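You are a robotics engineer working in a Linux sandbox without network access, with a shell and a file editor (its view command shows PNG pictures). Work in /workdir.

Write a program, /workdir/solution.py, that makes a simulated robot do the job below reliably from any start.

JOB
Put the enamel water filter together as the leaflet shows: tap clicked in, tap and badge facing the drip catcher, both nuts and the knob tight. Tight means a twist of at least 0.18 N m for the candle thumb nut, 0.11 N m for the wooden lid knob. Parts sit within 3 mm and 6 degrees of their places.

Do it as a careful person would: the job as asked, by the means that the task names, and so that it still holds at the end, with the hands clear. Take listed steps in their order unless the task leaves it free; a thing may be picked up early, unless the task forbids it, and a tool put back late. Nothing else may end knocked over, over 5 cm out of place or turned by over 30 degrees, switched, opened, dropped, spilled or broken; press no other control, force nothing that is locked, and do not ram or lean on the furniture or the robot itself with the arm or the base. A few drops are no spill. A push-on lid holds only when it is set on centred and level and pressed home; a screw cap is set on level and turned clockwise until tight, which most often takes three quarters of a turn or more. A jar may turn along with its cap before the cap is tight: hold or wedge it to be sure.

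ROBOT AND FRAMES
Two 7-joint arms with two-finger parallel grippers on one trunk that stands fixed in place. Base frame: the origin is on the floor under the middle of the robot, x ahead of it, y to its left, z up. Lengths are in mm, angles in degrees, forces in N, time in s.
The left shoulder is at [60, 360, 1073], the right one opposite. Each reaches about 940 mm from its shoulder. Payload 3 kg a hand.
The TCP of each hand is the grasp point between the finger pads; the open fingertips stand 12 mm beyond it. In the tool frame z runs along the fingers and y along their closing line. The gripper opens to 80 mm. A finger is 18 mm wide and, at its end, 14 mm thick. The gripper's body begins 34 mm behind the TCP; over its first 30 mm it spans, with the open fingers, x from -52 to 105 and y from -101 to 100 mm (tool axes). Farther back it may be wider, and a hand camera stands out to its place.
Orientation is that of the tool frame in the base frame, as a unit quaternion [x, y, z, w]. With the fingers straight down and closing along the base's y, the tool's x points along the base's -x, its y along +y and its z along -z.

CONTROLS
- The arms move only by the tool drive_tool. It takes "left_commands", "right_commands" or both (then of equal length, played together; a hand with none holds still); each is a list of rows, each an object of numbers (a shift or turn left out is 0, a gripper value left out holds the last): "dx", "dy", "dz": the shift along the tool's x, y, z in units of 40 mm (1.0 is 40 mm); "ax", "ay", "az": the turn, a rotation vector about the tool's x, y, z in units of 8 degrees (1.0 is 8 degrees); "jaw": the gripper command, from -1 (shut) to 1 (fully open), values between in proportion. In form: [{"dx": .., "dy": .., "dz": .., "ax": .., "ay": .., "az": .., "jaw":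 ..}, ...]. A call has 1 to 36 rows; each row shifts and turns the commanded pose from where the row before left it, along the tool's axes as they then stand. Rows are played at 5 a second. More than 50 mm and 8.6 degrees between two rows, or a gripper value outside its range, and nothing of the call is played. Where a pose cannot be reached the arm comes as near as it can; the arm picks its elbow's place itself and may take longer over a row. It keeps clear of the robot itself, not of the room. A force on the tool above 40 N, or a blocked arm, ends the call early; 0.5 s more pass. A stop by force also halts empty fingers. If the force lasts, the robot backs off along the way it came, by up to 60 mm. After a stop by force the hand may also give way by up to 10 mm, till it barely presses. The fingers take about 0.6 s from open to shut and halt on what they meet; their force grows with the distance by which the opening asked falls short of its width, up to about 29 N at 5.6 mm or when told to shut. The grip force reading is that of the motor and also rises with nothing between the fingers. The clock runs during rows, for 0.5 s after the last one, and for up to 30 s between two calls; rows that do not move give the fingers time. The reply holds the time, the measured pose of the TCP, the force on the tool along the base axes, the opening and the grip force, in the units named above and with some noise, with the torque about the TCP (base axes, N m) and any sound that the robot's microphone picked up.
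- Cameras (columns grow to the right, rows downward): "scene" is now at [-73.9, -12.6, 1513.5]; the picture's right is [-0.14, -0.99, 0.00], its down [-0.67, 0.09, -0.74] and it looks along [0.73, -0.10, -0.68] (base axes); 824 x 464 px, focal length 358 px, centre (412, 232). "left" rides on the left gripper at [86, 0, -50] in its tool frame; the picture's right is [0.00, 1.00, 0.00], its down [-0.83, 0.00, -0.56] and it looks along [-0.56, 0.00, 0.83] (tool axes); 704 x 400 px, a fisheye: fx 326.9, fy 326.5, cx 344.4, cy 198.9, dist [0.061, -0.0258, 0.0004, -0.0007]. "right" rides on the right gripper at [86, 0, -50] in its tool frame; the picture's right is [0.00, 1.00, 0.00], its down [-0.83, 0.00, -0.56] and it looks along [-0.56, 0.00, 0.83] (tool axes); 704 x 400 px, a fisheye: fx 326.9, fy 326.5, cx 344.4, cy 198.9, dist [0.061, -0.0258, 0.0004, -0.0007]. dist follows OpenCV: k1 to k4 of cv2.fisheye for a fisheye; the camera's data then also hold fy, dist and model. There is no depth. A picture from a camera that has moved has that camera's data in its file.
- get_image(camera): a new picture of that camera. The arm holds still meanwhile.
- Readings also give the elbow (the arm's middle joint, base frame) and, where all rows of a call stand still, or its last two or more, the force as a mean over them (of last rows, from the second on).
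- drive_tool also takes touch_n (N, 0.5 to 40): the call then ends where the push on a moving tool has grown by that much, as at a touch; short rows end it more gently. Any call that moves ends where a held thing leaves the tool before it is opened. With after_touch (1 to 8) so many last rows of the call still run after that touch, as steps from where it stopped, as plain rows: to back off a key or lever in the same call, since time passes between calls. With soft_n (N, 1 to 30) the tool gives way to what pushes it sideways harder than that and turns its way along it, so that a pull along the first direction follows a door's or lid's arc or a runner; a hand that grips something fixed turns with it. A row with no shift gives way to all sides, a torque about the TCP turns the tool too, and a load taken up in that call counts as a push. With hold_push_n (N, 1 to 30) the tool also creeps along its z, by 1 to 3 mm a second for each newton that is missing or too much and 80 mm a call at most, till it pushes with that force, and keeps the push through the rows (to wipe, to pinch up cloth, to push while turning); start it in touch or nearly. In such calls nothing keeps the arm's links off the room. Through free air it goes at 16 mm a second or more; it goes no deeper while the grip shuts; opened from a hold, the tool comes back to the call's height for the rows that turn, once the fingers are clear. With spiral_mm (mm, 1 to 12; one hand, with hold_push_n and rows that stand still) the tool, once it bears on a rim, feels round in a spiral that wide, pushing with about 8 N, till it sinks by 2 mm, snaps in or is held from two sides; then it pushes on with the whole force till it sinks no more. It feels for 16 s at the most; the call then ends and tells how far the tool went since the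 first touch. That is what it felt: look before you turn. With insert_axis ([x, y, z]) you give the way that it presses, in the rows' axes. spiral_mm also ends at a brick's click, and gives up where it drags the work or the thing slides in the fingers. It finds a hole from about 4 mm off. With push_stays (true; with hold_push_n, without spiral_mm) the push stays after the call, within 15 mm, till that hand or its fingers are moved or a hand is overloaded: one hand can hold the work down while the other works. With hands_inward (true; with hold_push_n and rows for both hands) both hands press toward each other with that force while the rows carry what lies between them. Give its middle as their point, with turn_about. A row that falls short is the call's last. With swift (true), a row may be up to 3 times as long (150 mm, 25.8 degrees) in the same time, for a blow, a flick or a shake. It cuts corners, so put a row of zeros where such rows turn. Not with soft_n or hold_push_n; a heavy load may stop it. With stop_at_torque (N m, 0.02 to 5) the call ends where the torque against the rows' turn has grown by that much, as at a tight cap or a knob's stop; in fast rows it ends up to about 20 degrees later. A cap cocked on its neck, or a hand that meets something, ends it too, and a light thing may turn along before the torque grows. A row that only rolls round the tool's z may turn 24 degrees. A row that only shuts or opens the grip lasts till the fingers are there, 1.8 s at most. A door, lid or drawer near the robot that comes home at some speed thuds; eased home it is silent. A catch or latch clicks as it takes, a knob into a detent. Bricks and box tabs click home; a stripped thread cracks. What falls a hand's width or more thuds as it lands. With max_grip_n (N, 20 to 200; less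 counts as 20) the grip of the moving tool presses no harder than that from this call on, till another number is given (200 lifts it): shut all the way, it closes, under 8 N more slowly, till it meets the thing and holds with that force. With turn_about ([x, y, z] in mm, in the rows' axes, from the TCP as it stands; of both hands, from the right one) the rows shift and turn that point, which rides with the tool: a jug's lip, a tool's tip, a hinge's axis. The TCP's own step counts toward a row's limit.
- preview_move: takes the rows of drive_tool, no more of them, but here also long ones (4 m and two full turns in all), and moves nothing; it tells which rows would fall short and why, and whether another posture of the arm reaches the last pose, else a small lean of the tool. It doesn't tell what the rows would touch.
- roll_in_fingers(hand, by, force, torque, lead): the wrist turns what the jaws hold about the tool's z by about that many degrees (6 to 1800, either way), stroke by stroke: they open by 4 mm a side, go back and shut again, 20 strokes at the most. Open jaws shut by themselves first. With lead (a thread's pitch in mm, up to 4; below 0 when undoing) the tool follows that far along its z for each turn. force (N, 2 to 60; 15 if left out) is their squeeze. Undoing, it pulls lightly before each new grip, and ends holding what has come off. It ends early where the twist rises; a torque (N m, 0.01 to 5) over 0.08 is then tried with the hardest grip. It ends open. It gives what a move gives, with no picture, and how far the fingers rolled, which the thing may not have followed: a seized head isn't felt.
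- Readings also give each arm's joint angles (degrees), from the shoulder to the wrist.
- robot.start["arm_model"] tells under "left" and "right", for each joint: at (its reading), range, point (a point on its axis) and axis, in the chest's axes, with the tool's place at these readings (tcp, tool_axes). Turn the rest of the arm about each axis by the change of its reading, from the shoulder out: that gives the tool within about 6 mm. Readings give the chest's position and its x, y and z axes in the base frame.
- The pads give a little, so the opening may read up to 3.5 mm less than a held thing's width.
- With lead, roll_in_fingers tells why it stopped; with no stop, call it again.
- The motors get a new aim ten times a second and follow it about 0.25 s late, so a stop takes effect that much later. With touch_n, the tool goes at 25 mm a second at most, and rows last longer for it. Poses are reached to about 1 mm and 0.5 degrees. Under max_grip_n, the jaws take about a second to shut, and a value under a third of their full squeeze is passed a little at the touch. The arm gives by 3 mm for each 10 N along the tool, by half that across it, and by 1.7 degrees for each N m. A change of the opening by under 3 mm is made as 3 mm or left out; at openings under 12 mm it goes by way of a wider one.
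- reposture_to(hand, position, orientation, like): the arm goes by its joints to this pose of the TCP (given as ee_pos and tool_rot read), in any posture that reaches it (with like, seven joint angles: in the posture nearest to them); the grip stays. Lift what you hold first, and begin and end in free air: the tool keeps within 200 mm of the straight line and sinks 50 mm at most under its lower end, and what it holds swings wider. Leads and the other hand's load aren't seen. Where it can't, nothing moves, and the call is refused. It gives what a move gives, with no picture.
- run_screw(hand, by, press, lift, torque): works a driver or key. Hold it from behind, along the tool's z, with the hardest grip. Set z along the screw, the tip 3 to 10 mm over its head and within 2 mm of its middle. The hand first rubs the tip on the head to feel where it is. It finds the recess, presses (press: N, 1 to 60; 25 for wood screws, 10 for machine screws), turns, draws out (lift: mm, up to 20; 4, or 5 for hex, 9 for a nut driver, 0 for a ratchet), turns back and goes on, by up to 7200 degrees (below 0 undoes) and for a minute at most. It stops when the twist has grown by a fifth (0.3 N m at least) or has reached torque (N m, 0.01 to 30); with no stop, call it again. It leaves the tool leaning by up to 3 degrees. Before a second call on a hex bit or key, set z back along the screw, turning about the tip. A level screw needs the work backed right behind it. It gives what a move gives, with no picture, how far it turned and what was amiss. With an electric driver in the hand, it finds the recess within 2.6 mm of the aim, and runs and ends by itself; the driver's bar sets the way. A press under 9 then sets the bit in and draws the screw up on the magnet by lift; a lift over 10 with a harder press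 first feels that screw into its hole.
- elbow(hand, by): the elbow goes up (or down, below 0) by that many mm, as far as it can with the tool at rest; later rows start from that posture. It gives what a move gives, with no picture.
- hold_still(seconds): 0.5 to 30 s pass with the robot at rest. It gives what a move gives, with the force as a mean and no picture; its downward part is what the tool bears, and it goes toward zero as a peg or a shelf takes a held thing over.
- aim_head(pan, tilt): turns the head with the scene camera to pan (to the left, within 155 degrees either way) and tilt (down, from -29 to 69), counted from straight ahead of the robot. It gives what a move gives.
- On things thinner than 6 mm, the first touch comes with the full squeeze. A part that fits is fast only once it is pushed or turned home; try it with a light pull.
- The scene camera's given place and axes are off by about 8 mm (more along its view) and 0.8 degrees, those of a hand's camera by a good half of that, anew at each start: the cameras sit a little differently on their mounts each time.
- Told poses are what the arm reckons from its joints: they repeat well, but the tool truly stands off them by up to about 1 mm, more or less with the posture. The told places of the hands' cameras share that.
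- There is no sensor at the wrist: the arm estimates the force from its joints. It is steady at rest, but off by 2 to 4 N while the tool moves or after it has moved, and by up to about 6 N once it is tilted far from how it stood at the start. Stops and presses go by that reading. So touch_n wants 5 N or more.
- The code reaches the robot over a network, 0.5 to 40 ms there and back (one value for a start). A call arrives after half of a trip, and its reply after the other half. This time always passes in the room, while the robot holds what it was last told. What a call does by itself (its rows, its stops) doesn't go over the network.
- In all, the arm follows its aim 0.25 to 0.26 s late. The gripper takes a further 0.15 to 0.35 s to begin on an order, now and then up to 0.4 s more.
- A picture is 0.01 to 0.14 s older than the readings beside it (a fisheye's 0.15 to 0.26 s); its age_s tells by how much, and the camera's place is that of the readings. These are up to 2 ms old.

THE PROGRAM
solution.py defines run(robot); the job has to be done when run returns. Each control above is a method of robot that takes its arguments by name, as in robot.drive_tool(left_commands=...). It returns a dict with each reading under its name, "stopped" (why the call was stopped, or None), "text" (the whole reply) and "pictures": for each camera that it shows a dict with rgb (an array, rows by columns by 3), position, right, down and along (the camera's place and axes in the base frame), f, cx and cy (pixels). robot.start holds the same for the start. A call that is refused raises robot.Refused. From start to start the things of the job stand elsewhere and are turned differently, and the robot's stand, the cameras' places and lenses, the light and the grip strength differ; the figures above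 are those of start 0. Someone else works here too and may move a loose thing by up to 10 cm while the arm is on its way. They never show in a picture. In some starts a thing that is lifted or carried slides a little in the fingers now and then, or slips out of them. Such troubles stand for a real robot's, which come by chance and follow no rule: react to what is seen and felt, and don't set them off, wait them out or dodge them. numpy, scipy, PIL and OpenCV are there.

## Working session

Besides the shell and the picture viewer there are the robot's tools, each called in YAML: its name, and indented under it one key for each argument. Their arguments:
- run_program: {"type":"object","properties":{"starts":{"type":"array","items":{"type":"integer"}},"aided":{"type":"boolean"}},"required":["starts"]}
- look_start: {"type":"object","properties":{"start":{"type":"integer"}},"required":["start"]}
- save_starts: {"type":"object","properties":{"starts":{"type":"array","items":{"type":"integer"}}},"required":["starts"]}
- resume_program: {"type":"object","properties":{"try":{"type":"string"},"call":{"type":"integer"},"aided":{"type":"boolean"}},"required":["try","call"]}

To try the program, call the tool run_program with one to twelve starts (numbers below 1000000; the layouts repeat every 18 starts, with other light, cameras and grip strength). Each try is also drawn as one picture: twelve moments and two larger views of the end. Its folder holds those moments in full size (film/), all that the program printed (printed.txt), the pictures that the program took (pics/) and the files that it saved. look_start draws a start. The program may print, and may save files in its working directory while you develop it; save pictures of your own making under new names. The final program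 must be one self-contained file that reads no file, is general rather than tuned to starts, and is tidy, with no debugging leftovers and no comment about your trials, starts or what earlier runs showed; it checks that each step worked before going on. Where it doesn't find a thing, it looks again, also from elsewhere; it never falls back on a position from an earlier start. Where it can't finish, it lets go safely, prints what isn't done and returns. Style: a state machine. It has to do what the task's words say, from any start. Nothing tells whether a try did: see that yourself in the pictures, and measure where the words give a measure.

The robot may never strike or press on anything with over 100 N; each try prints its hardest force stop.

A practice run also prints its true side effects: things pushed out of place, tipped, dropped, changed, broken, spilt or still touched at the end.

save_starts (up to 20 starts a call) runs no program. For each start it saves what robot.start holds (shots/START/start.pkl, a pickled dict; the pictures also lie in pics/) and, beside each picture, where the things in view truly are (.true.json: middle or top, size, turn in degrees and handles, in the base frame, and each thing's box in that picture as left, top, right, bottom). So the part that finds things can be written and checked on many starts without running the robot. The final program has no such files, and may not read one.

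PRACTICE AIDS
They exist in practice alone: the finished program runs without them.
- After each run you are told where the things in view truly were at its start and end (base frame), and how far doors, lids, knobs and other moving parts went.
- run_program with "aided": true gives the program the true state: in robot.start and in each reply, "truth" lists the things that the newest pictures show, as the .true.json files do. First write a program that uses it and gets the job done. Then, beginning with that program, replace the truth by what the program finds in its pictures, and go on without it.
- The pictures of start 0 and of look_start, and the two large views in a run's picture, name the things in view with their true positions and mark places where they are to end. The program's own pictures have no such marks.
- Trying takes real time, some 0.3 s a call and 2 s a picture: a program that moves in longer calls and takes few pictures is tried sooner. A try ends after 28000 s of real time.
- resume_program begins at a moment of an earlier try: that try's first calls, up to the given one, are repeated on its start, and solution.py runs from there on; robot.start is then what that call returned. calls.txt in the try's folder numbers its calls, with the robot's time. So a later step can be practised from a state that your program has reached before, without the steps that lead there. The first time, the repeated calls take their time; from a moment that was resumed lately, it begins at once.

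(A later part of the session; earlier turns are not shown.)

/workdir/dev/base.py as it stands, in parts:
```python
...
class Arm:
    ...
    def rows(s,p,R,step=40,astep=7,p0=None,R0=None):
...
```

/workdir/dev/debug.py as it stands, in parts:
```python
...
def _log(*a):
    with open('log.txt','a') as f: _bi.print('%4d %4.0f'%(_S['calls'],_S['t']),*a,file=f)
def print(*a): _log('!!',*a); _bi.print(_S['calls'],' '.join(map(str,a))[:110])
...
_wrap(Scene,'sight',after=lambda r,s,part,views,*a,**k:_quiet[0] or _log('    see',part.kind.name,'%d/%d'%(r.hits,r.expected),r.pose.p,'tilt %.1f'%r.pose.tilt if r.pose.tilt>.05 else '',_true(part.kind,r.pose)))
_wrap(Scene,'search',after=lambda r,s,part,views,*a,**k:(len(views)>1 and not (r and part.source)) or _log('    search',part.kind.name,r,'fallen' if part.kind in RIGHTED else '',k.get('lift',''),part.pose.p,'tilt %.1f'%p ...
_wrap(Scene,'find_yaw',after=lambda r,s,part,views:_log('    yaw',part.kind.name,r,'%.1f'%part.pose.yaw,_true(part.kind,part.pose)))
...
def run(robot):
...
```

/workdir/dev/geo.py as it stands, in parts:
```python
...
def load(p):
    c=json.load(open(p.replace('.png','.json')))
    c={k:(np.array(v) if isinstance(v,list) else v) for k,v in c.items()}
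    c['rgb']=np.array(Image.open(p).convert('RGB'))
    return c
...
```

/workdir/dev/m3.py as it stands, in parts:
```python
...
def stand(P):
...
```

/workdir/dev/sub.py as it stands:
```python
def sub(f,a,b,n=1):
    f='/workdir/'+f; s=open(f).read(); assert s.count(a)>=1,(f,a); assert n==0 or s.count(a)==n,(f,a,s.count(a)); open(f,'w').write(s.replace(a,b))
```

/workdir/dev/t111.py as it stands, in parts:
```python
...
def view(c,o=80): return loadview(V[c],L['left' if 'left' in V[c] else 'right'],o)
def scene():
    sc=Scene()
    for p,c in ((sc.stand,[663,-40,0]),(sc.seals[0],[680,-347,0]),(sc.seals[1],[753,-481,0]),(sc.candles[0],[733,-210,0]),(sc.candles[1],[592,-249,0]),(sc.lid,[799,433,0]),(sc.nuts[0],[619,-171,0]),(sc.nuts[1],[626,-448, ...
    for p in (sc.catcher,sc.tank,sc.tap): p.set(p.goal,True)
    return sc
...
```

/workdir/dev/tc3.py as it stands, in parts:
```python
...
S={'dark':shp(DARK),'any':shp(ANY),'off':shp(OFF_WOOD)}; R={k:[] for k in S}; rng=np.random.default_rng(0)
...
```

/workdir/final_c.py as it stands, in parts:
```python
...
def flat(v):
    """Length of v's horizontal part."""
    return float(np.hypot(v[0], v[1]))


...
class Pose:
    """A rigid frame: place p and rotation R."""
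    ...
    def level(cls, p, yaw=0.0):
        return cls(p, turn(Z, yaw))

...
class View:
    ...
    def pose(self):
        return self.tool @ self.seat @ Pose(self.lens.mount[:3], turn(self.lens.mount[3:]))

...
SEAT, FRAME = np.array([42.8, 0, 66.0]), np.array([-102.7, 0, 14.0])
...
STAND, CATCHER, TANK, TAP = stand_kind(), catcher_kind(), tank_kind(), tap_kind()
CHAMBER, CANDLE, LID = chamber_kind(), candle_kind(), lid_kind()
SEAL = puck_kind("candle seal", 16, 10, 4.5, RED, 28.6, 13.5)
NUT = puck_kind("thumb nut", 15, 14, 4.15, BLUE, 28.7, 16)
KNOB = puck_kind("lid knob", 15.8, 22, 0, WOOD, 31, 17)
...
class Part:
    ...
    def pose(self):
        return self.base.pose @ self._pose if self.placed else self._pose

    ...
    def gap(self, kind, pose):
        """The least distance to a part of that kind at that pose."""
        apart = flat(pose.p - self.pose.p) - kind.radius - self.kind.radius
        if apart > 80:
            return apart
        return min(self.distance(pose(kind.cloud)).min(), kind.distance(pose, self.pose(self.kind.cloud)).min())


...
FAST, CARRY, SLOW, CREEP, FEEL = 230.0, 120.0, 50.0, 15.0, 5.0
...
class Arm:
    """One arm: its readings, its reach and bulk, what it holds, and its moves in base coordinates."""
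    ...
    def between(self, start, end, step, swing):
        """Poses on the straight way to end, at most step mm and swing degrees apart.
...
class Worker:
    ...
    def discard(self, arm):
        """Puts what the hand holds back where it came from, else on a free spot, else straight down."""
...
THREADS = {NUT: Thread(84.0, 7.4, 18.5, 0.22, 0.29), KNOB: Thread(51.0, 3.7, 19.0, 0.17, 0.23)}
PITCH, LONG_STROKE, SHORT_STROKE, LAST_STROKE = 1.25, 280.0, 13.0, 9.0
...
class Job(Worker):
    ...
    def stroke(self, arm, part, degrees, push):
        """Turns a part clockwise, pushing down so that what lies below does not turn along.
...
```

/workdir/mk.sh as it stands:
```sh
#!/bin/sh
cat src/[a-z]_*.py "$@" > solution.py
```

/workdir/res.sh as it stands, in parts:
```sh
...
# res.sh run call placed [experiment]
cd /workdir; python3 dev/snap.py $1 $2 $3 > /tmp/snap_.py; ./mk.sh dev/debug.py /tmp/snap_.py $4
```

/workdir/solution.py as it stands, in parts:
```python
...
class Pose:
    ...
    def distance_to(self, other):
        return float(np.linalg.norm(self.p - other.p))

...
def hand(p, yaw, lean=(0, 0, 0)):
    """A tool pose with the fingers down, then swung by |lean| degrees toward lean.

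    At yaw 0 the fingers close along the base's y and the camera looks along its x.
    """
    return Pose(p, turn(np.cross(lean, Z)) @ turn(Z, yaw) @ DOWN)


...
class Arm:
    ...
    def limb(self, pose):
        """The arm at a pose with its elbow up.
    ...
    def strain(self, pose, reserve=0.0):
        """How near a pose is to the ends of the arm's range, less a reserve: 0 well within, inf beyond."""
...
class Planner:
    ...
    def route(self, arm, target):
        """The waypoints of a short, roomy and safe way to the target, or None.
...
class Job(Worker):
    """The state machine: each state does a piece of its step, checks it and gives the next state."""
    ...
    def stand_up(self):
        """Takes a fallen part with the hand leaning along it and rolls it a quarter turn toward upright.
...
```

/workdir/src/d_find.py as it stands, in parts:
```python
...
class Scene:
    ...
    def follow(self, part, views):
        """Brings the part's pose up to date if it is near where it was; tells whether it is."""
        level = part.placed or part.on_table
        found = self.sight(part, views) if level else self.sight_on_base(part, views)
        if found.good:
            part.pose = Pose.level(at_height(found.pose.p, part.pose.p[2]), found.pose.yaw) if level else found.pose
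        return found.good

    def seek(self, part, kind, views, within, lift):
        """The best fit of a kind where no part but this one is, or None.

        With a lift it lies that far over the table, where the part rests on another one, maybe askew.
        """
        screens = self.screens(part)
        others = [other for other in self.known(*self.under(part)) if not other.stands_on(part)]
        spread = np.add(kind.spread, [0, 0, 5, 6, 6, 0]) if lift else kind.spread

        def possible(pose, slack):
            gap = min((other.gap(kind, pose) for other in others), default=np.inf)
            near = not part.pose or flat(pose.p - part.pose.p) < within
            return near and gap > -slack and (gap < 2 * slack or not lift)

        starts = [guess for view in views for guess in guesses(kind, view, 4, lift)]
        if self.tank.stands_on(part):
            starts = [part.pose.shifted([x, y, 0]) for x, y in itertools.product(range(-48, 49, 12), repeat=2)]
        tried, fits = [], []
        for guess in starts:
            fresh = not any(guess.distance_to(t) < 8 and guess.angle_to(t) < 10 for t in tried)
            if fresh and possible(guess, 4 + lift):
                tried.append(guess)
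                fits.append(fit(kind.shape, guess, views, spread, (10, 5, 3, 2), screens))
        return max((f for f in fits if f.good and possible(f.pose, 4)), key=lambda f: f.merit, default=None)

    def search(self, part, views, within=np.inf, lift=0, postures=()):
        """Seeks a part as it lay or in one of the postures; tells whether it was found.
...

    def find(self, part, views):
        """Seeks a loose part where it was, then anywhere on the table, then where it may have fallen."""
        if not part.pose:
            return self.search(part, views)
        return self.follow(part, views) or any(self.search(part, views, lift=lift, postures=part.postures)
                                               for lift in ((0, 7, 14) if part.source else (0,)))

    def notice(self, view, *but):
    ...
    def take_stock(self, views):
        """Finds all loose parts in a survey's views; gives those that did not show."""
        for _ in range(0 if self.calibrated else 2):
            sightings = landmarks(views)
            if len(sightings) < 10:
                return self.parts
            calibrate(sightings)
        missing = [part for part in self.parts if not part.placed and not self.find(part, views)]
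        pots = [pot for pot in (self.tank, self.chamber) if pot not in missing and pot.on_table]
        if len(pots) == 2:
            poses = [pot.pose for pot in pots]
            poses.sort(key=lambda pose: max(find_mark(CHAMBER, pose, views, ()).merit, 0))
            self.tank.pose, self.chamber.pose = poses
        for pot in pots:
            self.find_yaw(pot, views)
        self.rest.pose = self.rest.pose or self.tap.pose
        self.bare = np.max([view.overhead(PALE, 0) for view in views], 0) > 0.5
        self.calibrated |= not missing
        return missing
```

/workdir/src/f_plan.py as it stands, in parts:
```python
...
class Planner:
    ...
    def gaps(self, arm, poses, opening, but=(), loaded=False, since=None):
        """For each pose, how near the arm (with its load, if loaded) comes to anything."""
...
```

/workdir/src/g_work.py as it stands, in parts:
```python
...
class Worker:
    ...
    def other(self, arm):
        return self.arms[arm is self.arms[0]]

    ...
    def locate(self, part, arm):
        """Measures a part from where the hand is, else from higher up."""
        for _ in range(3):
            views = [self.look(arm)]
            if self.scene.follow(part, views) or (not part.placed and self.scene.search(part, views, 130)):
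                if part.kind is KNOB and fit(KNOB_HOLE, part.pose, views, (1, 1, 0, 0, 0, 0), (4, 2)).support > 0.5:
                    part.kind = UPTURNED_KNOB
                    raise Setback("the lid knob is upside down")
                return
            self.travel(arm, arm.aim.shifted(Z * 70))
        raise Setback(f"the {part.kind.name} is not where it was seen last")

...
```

```bash
cd /workdir && cat > dev/t112.py <<'E'
from t111 import *
vs=[view(c) for c in calls if 213<c<=243]
sc=scene(); ch=sc.chamber; ch.source=ch.pose=Pose.level([861,-241,730],89)
f=sc.seek(ch,CHAMBER,vs,np.inf,7)
for d in ([0,0,0],[1,0,0],[1,1,0],[2,1,0]):
    sc.knob.pose=Pose(np.array([755,-311,730])+d); print(d,sc.knob.gap(CHAMBER,f.pose), bool(sc.seek(ch,CHAMBER,vs,np.inf,7)))
E
cd dev; python3 t112.py; cd ..; python3 - <<'E'
import sys
sys.path.insert(0,'/workdir/dev')
from sub import sub
sub('src/d_find.py','''        """The best fit of a kind where no part but this one is, or None.
''','''        """The best fit of a kind where no other part is that might be taken for it, or None.
''')
sub('src/d_find.py','''            gap = min((other.gap(kind, pose) for other in others), default=np.inf)
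            near = not part.pose or flat(pose.p - part.pose.p) < within
            return near and gap > -slack and (gap < 2 * slack or not lift)
''','''            gaps = {other: other.gap(kind, pose) for other in others}
            near = not part.pose or flat(pose.p - part.pose.p) < within
            apart = all(gaps[other] > -slack or other.kind.radius < kind.radius / 3 for other in others)
            return near and apart and (not lift or min(gaps.values()) < 2 * slack)
''')
sub('src/d_find.py','''    def find(self, part, views):
        """Seeks a loose part where it was, then anywhere on the table, then where it may have fallen."""
        if not part.pose:
            return self.search(part, views)
        return self.follow(part, views) or any(self.search(part, views, lift=lift, postures=part.postures)
                                               for lift in ((0, 7, 14) if part.source else (0,)))
''','''    def find(self, part, views, within=np.inf, postures=()):
        """Seeks a part where it was; a loose one then on the table, then where it may have fallen."""
        if not part.pose:
            return self.search(part, views)
        lifts = () if part.placed else (0, 7, 14) if part.source else (0,)
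        return self.follow(part, views) or any(self.search(part, views, within, lift, postures) for lift in lifts)
''')
sub('src/d_find.py','''        missing = [part for part in self.parts if not part.placed and not self.find(part, views)]
''','''        missing = [part for part in self.parts if not (part.placed or self.find(part, views, postures=part.postures))]
''')
sub('src/g_work.py','''            if self.scene.follow(part, views) or (not part.placed and self.scene.search(part, views, 130)):
''','''            if self.scene.find(part, views, 130):
''')
sub('dev/debug.py',"k.get('lift','')","a[1:2]")
E
cd dev; python3 t112.py
```

```text
[0, 0, 0] -3.3412566573425373 True
[1, 0, 0] -4.273556974619103 False
[1, 1, 0] -4.611106082369577 False
[2, 1, 0] -5.561350174992439 False
[0, 0, 0] -3.3412566573425373 True
[1, 0, 0] -4.273556974619103 True
[1, 1, 0] -4.611106082369577 True
[2, 1, 0] -5.561350174992439 True
```

save_starts:
  starts: [6012,6030,6048,6066,6084,6102,6120,6138,6006,6024,6042,6014,6032,6050,6016,6034,6052,6007,6025,6005]

```text
shots/6012: start.pkl, pics/000_scene.true.json, pics/000_right.true.json, pics/000_left.true.json
shots/6030: start.pkl, pics/000_scene.true.json, pics/000_right.true.json, pics/000_left.true.json
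shots/6048: start.pkl, pics/000_scene.true.json, pics/000_right.true.json, pics/000_left.true.json
shots/6066: start.pkl, pics/000_scene.true.json, pics/000_right.true.json, pics/000_left.true.json
shots/6084: start.pkl, pics/000_scene.true.json, pics/000_right.true.json, pics/000_left.true.json
shots/6102: start.pkl, pics/000_scene.true.json, pics/000_right.true.json, pics/000_left.true.json
shots/6120: start.pkl, pics/000_scene.true.json, pics/000_right.true.json, pics/000_left.true.json
shots/6138: start.pkl, pics/000_scene.true.json, pics/000_right.true.json, pics/000_left.true.json
shots/6006: start.pkl, pics/000_scene.true.json, pics/000_right.true.json, pics/000_left.true.json
shots/6024: start.pkl, pics/000_scene.true.json, pics/000_right.true.json, pics/000_left.true.json
shots/6042: start.pkl, pics/000_scene.true.json, pics/000_right.true.json, pics/000_left.true.json
shots/6014: start.pkl, pics/000_scene.true.json, pics/000_right.true.json, pics/000_left.true.json
shots/6032: start.pkl, pics/000_scene.true.json, pics/000_right.true.json, pics/000_left.true.json
shots/6050: start.pkl, pics/000_scene.true.json, pics/000_right.true.json, pics/000_left.true.json
shots/6016: start.pkl, pics/000_scene.true.json, pics/000_right.true.json, pics/000_left.true.json
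shots/6034: start.pkl, pics/000_scene.true.json, pics/000_right.true.json, pics/000_left.true.json
shots/6052: start.pkl, pics/000_scene.true.json, pics/000_right.true.json, pics/000_left.true.json
shots/6007: start.pkl, pics/000_scene.true.json, pics/000_right.true.json, pics/000_left.true.json
shots/6025: start.pkl, pics/000_scene.true.json, pics/000_right.true.json, pics/000_left.true.json
shots/6005: start.pkl, pics/000_scene.true.json, pics/000_right.true.json, pics/000_left.true.json
```

```bash
cd /workdir && ./mk.sh && python3 - <<'E'
import pickle,glob,numpy as np
import solution as S
class R:
    Refused=Exception
for f in sorted(glob.glob('shots/*/start.pkl'),key=lambda f:int(f.split('/')[1])):
    st=pickle.load(open(f,'rb')); r=R(); r.start=st; n=int(f.split('/')[1])
    job=S.Job(r); out=['%d (%d)'%(n,n%18)]; odd=False
    for a in job.arms:
        s,fo,b=a.limb(a.pose); w=job.planner.route(a,a.home)
        odd|=w is None or len(w)>1 or a.strain(a.pose)>2
        out.append('%s %s str %.0f j4 %.0f way %s'%(a.side[0],a.pose.p.round(),s,a.joints[3],w and len(w)))
    if odd: print(*out, st['chest position'])
E
```

```text
0 (0) l [ 569.   22. 1010.] str 542 j4 109 way 1 r [ 416. -346. 1068.] str 335 j4 152 way 1 [-0.0, 0.0, 1073.0]
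2 (2) l [ 596.  258. 1009.] str 479 j4 124 way 1 r [ 476. -270. 1025.] str 373 j4 145 way 1 [-0.0, -0.2, 1073.2]
11 (11) l [ 656.  207. 1077.] str 568 j4 103 way 1 r [ 459. -302. 1090.] str 387 j4 142 way 1 [0.1, -0.1, 1073.0]
12 (12) l [ 512.  199. 1078.] str 445 j4 131 way 1 r [ 465. -240. 1008.] str 363 j4 147 way 1 [-0.1, -0.1, 1073.0]
5004 (0) l [ 559.  -10. 1060.] str 567 j4 103 way 1 r [ 365. -364. 1043.] str 280 j4 162 way 1 [-0.0, 0.0, 1072.9]
6012 (0) l [ 633.   -6. 1053.] str 621 j4 88 way 1 r [ 458. -378. 1066.] str 369 j4 146 way 1 [-0.0, -0.0, 1072.8]
6025 (13) l [ 503.  120. 1033.] str 448 j4 130 way 1 r [ 474. -334. 1051.] str 376 j4 145 way 1 [-0.0, 0.1, 1073.3]
6030 (0) l [ 408.   44. 1092.] str 443 j4 131 way 4 r [ 432. -365. 1067.] str 348 j4 150 way 1 [-0.1, -0.2, 1073.1]
6034 (4) l [ 485.   -9. 1086.] str 523 j4 114 way 1 r [ 456. -394. 1088.] str 381 j4 144 way 1 [-0.1, -0.0, 1072.8]
6042 (12) l [485. 226. 998.] str 381 j4 144 way 1 r [ 560. -215. 1017.] str 458 j4 128 way 1 [0.1, -0.1, 1073.0]
6052 (4) l [ 408.   49. 1051.] str 421 j4 136 way 1 r [ 401. -363.  998.] str 285 j4 161 way 1 [-0.2, 0.0, 1072.9]
6066 (0) l [ 576.  103. 1052.] str 523 j4 114 way 1 r [ 457. -482. 1057.] str 379 j4 144 way 1 [0.1, -0.0, 1073.0]
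6084 (0) l [ 485.   -5. 1005.] str 492 j4 121 way 1 r [ 419. -350. 1089.] str 351 j4 149 way 1 [0.1, -0.0, 1072.9]
6102 (0) l [ 409.   38. 1083.] str 443 j4 131 way 4 r [ 485. -372. 1019.] str 370 j4 146 way 1 [-0.0, -0.0, 1073.1]
6120 (0) l [ 482.   50. 1031.] str 466 j4 127 way 1 r [ 498. -420.  993.] str 376 j4 144 way 1 [-0.1, 0.0, 1073.1]
6138 (0) l [ 680.  106. 1075.] str 618 j4 89 way 1 r [ 426. -383. 1091.] str 358 j4 148 way 1 [-0.1, -0.2, 1073.0]
```

```bash
cd /workdir && cat > dev/t113.py <<'E'
import pickle,glob,numpy as np,sys,time
sys.path.insert(0,'/workdir')
import solution as S
class R:
    Refused=Exception
st=pickle.load(open('/workdir/shots/0/start.pkl','rb')); r=R(); r.start=st; job=S.Job(r)
rng=np.random.default_rng(0); bad=0; lens=[]
for k in range(150):
    for a,lo,hi in zip(job.arms,([340,-60,970],[320,-520,970]),([760,330,1110],[680,-130,1110])):
        a.aim=a.pose=S.hand(rng.uniform(lo,hi),0); w=job.planner.route(a,a.home)
        if not w: print('none',a.side,a.pose.p.round(),a.limb(a.pose)[0])
        else:
            L=sum(p.distance_to(q) for p,q in zip([a.pose]+w,w))-a.pose.distance_to(a.home); lens.append(L)
            if L>80: print(a.side,a.pose.p.round(),round(a.limb(a.pose)[0]),[p.p.round().tolist() for p in w])
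print(np.percentile(lens,[50,90,100]))
E
python3 dev/t113.py | tail -30; cat > dev/x20.py <<'E'
def experiment(job):
    job.stand_up=lambda:None; job.stand_up.__name__='x'
    job.run()
E
./mk.sh dev/debug.py dev/x20.py
```

```text
right [ 365. -258. 1061.] 304 [[365.0, -258.0, 1130.0], [522.0, -484.0, 1130.0], [580.0, -500.0, 1090.0]]
right [ 406. -178.  978.] 323 [[406.0, -178.0, 1090.0], [580.0, -500.0, 1090.0], [580.0, -500.0, 1090.0]]
right [ 330. -240.  972.] 233 [[330.0, -240.0, 1130.0], [522.0, -484.0, 1130.0], [580.0, -500.0, 1090.0]]
right [ 344. -192.  979.] 267 [[344.0, -192.0, 1105.0], [580.0, -500.0, 1105.0], [580.0, -500.0, 1090.0]]
left [344.  82. 981.] 330 [[344.0, 82.0, 1090.0], [580.0, 500.0, 1090.0], [580.0, 500.0, 1090.0]]
left [379. 166. 998.] 314 [[379.0, 166.0, 1090.0], [580.0, 500.0, 1090.0], [580.0, 500.0, 1090.0]]
right [ 366. -237. 1009.] 281 [[366.0, -237.0, 1105.0], [580.0, -500.0, 1105.0], [580.0, -500.0, 1090.0]]
right [ 390. -151.  993.] 328 [[390.0, -151.0, 1090.0], [580.0, -500.0, 1090.0], [580.0, -500.0, 1090.0]]
left [345. 128. 996.] 308 [[345.0, 128.0, 1130.0], [522.0, 484.0, 1130.0], [580.0, 500.0, 1090.0]]
right [ 380. -205.  973.] 288 [[380.0, -205.0, 1090.0], [580.0, -500.0, 1090.0], [580.0, -500.0, 1090.0]]
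left [ 343.  221. 1065.] 302 [[343.0, 221.0, 1130.0], [522.0, 484.0, 1130.0], [580.0, 500.0, 1090.0]]
left [388. 201. 971.] 296 [[388.0, 201.0, 1090.0], [580.0, 500.0, 1090.0], [580.0, 500.0, 1090.0]]
right [ 392. -157.  998.] 328 [[392.0, -157.0, 1090.0], [580.0, -500.0, 1090.0], [580.0, -500.0, 1090.0]]
left [ 417.  245. 1008.] 320 [[417.0, 245.0, 1105.0], [580.0, 500.0, 1105.0], [580.0, 500.0, 1090.0]]
right [ 365. -189. 1006.] 296 [[365.0, -189.0, 1105.0], [580.0, -500.0, 1105.0], [580.0, -500.0, 1090.0]]
right [ 329. -263. 1028.] 255 [[329.0, -263.0, 1105.0], [540.0, -382.0, 1105.0], [580.0, -500.0, 1105.0], [580.0, -500.0, 1090.0]]
[  0.           0.         161.33836952]
```

run_program:
  starts: [5004,6052,6030,6102]
  aided: true

```text
start 5004: the program ran to its end; ended at 41 s after 31 calls; force stops 0; side effects: none; picture: runs/089_start5004/film.png
truly, at the start (base frame, mm): oak filter stand middle [812.0, -127.0, 767.0], turned -88.0 degrees; drip catcher middle [629.0, 91.0, 741.0], turned -79.0 degrees; enamel tank middle [853.0, 143.0, 790.0], turned -139.0 degrees; enamel top chamber middle [807.0, -337.0, 790.0], turned -89.0 degrees; candle seal middle [595.0, -37.0, 735.0], turned -99.0 degrees; filter candle middle [656.0, -389.0, 766.0], turned -82.0 degrees; candle seal middle [804.0, -525.0, 735.0], turned 121.0 degrees; filter candle middle [887.0, -560.0, 766.0], turned -118.0 degrees; enamel lid middle [816.0, 416.0, 755.0], turned 157.0 degrees; push-in tap middle [686.0, 185.0, 772.0], turned -109.0 degrees; candle thumb nut middle [608.0, -241.0, 737.0], turned -161.0 degrees; candle thumb nut middle [741.0, -558.0, 737.0], turned -172.0 degrees; wooden lid knob middle [673.0, -605.0, 741.0], turned -35.0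 degrees; tap rest middle [679.0, 188.0, 742.0], turned -109.0 degrees
truly, at the end (base frame, mm): oak filter stand middle [812.0, -127.0, 767.0], turned -88.0 degrees; drip catcher middle [629.0, 91.0, 741.0], turned -79.0 degrees; enamel tank middle [853.0, 143.0, 790.0], turned -139.0 degrees; enamel top chamber middle [807.0, -337.0, 790.0], turned -89.0 degrees; candle seal middle [595.0, -37.0, 735.0], turned -99.0 degrees; filter candle middle [656.0, -389.0, 766.0], turned -82.0 degrees; candle seal middle [804.0, -525.0, 735.0], turned 121.0 degrees; filter candle middle [887.0, -560.0, 766.0], turned -118.0 degrees; enamel lid middle [816.0, 416.0, 755.0], turned 157.0 degrees; push-in tap middle [686.0, 185.0, 772.0], turned -109.0 degrees; candle thumb nut middle [608.0, -241.0, 737.0], turned -161.0 degrees; candle thumb nut middle [741.0, -558.0, 737.0], turned -172.0 degrees; wooden lid knob middle [673.0, -605.0, 741.0], turned -35.0 degrees; bean packet middle [728.0, 640.0, 750.0], turned -6.0 degrees
truly, parts that move: yellow mailer right inner wall turns from 90 (shut) to 0 (open) degrees: 0 at the start, 0 to 0 on the way, 0 at the end

start 6052: the program ran to its end; ended at 41 s after 31 calls; force stops 0; side effects: none; picture: runs/089_start6052/film.png
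truly, at the start (base frame, mm): oak filter stand middle [776.0, -110.0, 767.0], turned -90.0 degrees; drip catcher middle [625.0, 61.0, 741.0], turned 67.0 degrees; enamel tank middle [876.0, 120.0, 790.0], turned -103.0 degrees; enamel top chamber middle [875.0, -346.0, 790.0], turned -160.0 degrees; candle seal middle [596.0, -253.0, 735.0], turned 95.0 degrees; filter candle middle [655.0, -370.0, 766.0], turned -133.0 degrees; candle seal middle [841.0, -493.0, 735.0], turned -144.0 degrees; filter candle middle [691.0, -502.0, 766.0], turned 140.0 degrees; enamel lid middle [722.0, 355.0, 755.0], turned -79.0 degrees; push-in tap middle [607.0, 177.0, 772.0], turned -112.0 degrees; candle thumb nut middle [591.0, -189.0, 737.0], turned 30.0 degrees; candle thumb nut middle [573.0, -468.0, 737.0], turned -126.0 degrees; wooden lid knob middle [613.0, -611.0, 741.0], turned -79.0 degrees; tap rest middle [600.0, 180.0, 742.0], turned -112.0 degrees
truly, at the end (base frame, mm): oak filter stand middle [776.0, -110.0, 767.0], turned -90.0 degrees; drip catcher middle [625.0, 61.0, 741.0], turned 67.0 degrees; enamel tank middle [876.0, 120.0, 790.0], turned -103.0 degrees; enamel top chamber middle [875.0, -346.0, 790.0], turned -160.0 degrees; candle seal middle [596.0, -253.0, 735.0], turned 95.0 degrees; filter candle middle [655.0, -370.0, 766.0], turned -133.0 degrees; candle seal middle [841.0, -493.0, 735.0], turned -144.0 degrees; filter candle middle [691.0, -502.0, 766.0], turned 140.0 degrees; enamel lid middle [722.0, 355.0, 755.0], turned -79.0 degrees; push-in tap middle [607.0, 177.0, 772.0], turned -112.0 degrees; candle thumb nut middle [591.0, -189.0, 737.0], turned 30.0 degrees; candle thumb nut middle [573.0, -468.0, 737.0], turned -126.0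 degrees; wooden lid knob middle [613.0, -611.0, 741.0], turned -79.0 degrees; bean packet middle [728.0, 640.0, 750.0], turned -6.0 degrees
truly, parts that move: yellow mailer right inner wall turns from 90 (shut) to 0 (open) degrees: 0 at the start, 0 to 0 on the way, 0 at the end

start 6030: the program ran to its end; ended at 42 s after 31 calls; force stops 0; side effects: none; picture: runs/089_start6030/film.png
truly, at the start (base frame, mm): oak filter stand middle [812.0, -127.0, 767.0], turned -88.0 degrees; drip catcher middle [629.0, 91.0, 741.0], turned -79.0 degrees; enamel tank middle [853.0, 143.0, 790.0], turned -139.0 degrees; enamel top chamber middle [807.0, -337.0, 790.0], turned -89.0 degrees; candle seal middle [595.0, -37.0, 735.0], turned -99.0 degrees; filter candle middle [656.0, -389.0, 766.0], turned -82.0 degrees; candle seal middle [804.0, -525.0, 735.0], turned 121.0 degrees; filter candle middle [887.0, -560.0, 766.0], turned -118.0 degrees; enamel lid middle [816.0, 416.0, 755.0], turned 157.0 degrees; push-in tap middle [686.0, 185.0, 772.0], turned -109.0 degrees; candle thumb nut middle [608.0, -241.0, 737.0], turned -161.0 degrees; candle thumb nut middle [741.0, -558.0, 737.0], turned -172.0 degrees; wooden lid knob middle [673.0, -605.0, 741.0], turned -35.0 degrees
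truly, at the end (base frame, mm): oak filter stand middle [812.0, -127.0, 767.0], turned -88.0 degrees; drip catcher middle [629.0, 91.0, 741.0], turned -79.0 degrees; enamel tank middle [853.0, 143.0, 790.0], turned -139.0 degrees; enamel top chamber middle [807.0, -337.0, 790.0], turned -89.0 degrees; candle seal middle [595.0, -37.0, 735.0], turned -99.0 degrees; filter candle middle [656.0, -389.0, 766.0], turned -82.0 degrees; candle seal middle [804.0, -525.0, 735.0], turned 121.0 degrees; filter candle middle [887.0, -560.0, 766.0], turned -118.0 degrees; enamel lid middle [816.0, 416.0, 755.0], turned 157.0 degrees; push-in tap middle [686.0, 185.0, 772.0], turned -109.0 degrees; candle thumb nut middle [608.0, -241.0, 737.0], turned -161.0 degrees; candle thumb nut middle [741.0, -558.0, 737.0], turned -172.0 degrees; wooden lid knob middle [673.0, -605.0, 741.0], turned -35.0 degrees; bean packet middle [728.0, 640.0, 750.0], turned -6.0 degrees
truly, parts that move: yellow mailer right inner wall turns from 90 (shut) to 0 (open) degrees: 0 at the start, 0 to 0 on the way, 0 at the end

start 6102: the program ran to its end; ended at 42 s after 31 calls; force stops 0; side effects: none; picture: runs/089_start6102/film.png
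truly, at the start (base frame, mm): oak filter stand middle [812.0, -127.0, 767.0], turned -88.0 degrees; drip catcher middle [629.0, 91.0, 741.0], turned -79.0 degrees; enamel tank middle [853.0, 143.0, 790.0], turned -139.0 degrees; enamel top chamber middle [807.0, -337.0, 790.0], turned -89.0 degrees; candle seal middle [595.0, -37.0, 735.0], turned -99.0 degrees; filter candle middle [656.0, -389.0, 766.0], turned -82.0 degrees; candle seal middle [804.0, -525.0, 735.0], turned 121.0 degrees; filter candle middle [887.0, -560.0, 766.0], turned -118.0 degrees; enamel lid middle [816.0, 416.0, 755.0], turned 157.0 degrees; push-in tap middle [686.0, 185.0, 772.0], turned -109.0 degrees; candle thumb nut middle [608.0, -241.0, 737.0], turned -161.0 degrees; candle thumb nut middle [741.0, -558.0, 737.0], turned -172.0 degrees; wooden lid knob middle [673.0, -605.0, 741.0], turned -35.0 degrees
truly, at the end (base frame, mm): oak filter stand middle [812.0, -127.0, 767.0], turned -88.0 degrees; drip catcher middle [629.0, 91.0, 741.0], turned -79.0 degrees; enamel tank middle [853.0, 143.0, 790.0], turned -139.0 degrees; enamel top chamber middle [807.0, -337.0, 790.0], turned -89.0 degrees; candle seal middle [595.0, -37.0, 735.0], turned -99.0 degrees; filter candle middle [656.0, -389.0, 766.0], turned -82.0 degrees; candle seal middle [804.0, -525.0, 735.0], turned 121.0 degrees; filter candle middle [887.0, -560.0, 766.0], turned -118.0 degrees; enamel lid middle [816.0, 416.0, 755.0], turned 157.0 degrees; push-in tap middle [686.0, 185.0, 772.0], turned -109.0 degrees; candle thumb nut middle [608.0, -241.0, 737.0], turned -161.0 degrees; candle thumb nut middle [741.0, -558.0, 737.0], turned -172.0 degrees; wooden lid knob middle [673.0, -605.0, 741.0], turned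 -35.0 degrees; bean packet middle [728.0, 640.0, 750.0], turned -6.0 degrees
truly, parts that move: yellow mailer right inner wall turns from 90 (shut) to 0 (open) degrees: 0 at the start, 0 to 0 on the way, 0 at the end
```

```bash
cd /workdir && for d in runs/0[3-8]*; do f=$d/printed.txt; [ -f $f ] && grep -h "no longer in the fingers\|has slid\|shifted in" $f | sed "s/^[0-9]* *//; s/^/$(basename $d) /" ; done | awk '!s[$0]++' | cut -c1-110
```

```text
034_start3 place_chamber: the top chamber has shifted in the fingers
041_start3 place_lid: the lid is no longer in the fingers
044_start0 place_catcher: the drip catcher is no longer in the fingers
047_start11 recover: the candle seal is no longer in the fingers
047_start11 place_tank: the tank is no longer in the fingers
047_start49 place_tank: the tank has shifted in the fingers
051_start74 place_tank: the tank is no longer in the fingers
054_start101 place_lid: the lid is no longer in the fingers
054_start92 place_lid: the lid is no longer in the fingers
056_start102 fit_nuts: the thumb nut has shifted in the fingers
056_start105 place_tank: the tank is no longer in the fingers
056_start105 place_candles: the filter candle is no longer in the fingers
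056_start111 place_lid: the lid is no longer in the fingers
057_start102 place_candles: the filter candle is no longer in the fingers
057_start126 fit_knob: the lid knob is no longer in the fingers
057_start131 place_tank: the tank is no longer in the fingers
057_start135 fit_knob: the lid knob is no longer in the fingers
061_start1013 place_stand: the filter candle is no longer in the fingers
061_start1015 place_candles: the filter candle is no longer in the fingers
061_start1016 place_lid: the lid is no longer in the fingers
061_start1017 place_lid: the lid is no longer in the fingers
063_start2013 fit_knob: the lid knob is no longer in the fingers
063_start2021 place_catcher: the drip catcher is no longer in the fingers
063_start2021 place_candles: the filter candle is no longer in the fingers
063_start2022 the top chamber has slid in the fingers and is taken anew
072_start1013 place_candles: the filter candle is no longer in the fingers
072_start2021 place_tank: the tank is no longer in the fingers
074_start3007 fit_knob: the lid knob is no longer in the fingers
074_start3007 recover: the lid knob is no longer in the fingers
074_start3008 place_candles: the filter candle is no longer in the fingers
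074_start3011 place_seals: the candle seal is no longer in the fingers
074_start3017 place_catcher: the drip catcher is no longer in the fingers
079_start4004 place_lid: the lid is no longer in the fingers
080_start4009 place_catcher: the drip catcher is no longer in the fingers
081_start4007 place_catcher: the drip catcher has shifted in the fingers
085_start5000 fit_knob: the lid knob is no longer in the fingers
085_start5006 place_lid: the lid is no longer in the fingers
085_start5007 place_chamber: the top chamber is no longer in the fingers
085_start5010 place_tank: the tank is no longer in the fingers
```

```bash
cd /workdir && cat > dev/x21.py <<'E'
def experiment(job):
    rng=np.random.default_rng(int(abs(job.arms[0].pose.p[0]*7+job.arms[1].pose.p[1]*13)*10)); sc=job.scene
    P={CATCHER:.6,TANK:.45,CHAMBER:.45,SEAL:.4,CANDLE:.4,NUT:.4,LID:.8,KNOB:.9}
    todo={p for p in sc.parts if rng.random()<P.get(p.kind,0)}; cut=[None]
    go,play=job.go,Arm.play
    def go_(arm,*targets,**k):
        p=arm.load
        if p in todo and k.get('speed')==CARRY and p.kind in P:
            poses=sum([arm.between(a,b,CARRY/5,6)+[b] for a,b in zip([arm.aim,*targets],targets)],[])
            ok=[i for i in range(len(poses)-4) if p.kind.radius>50 or flat((poses[i+3]@arm.hold).p-sc.stand.pose(SEAT))>(125 if sc.chamber.placed else 0)]
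            if ok:
                i=int(rng.choice(ok)); cut[0]=i; todo.discard(p); _log('DROP',p.kind.name,'at',(poses[i+2]@arm.hold).p.round(),'%d/%d'%(i,len(poses)))
        return go(arm,*targets,**k)
    def play_(arm,rows,**k):
        if cut[0] is not None:
            i,cut[0]=min(cut[0],len(rows)-1),None; rows=[dict(r) for r in rows]+[{} for _ in range(max(i+9-len(rows),0))]
            rows[i]['jaw']=(arm.load.kind.width+9)/40-1; rows[i+5]['jaw']=-1
        return play(arm,rows,**k)
    job.go,Arm.play=go_,play_
    def screw_down(arm,part):
        run=(THREADS[part.kind].travel-0.3)/PITCH*360
        for _ in range(12):
            free=run-job.turned[part]
            if free<26 or job.stroke(arm,part,min(free,LONG_STROKE),6)>0.2 or part.kind is KNOB: break
    job.screw_down=screw_down
    ts=sc.take_stock
    def take_stock(views):
        r=ts(views)
        T=job.arms[0].robot.get_image(camera='scene')['truth']
        odd=[(t['name'][-8:],np.round(t['centre']).astype(int).tolist(),t['tilt']) for t in T if t['tilt'] and 'tap' not in t['name']]
        if odd: _log('   tilted',odd)
        return r
    sc.take_stock=take_stock
    job.run()
E
./mk.sh dev/debug.py dev/x21.py
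```

```text
(no output)
```

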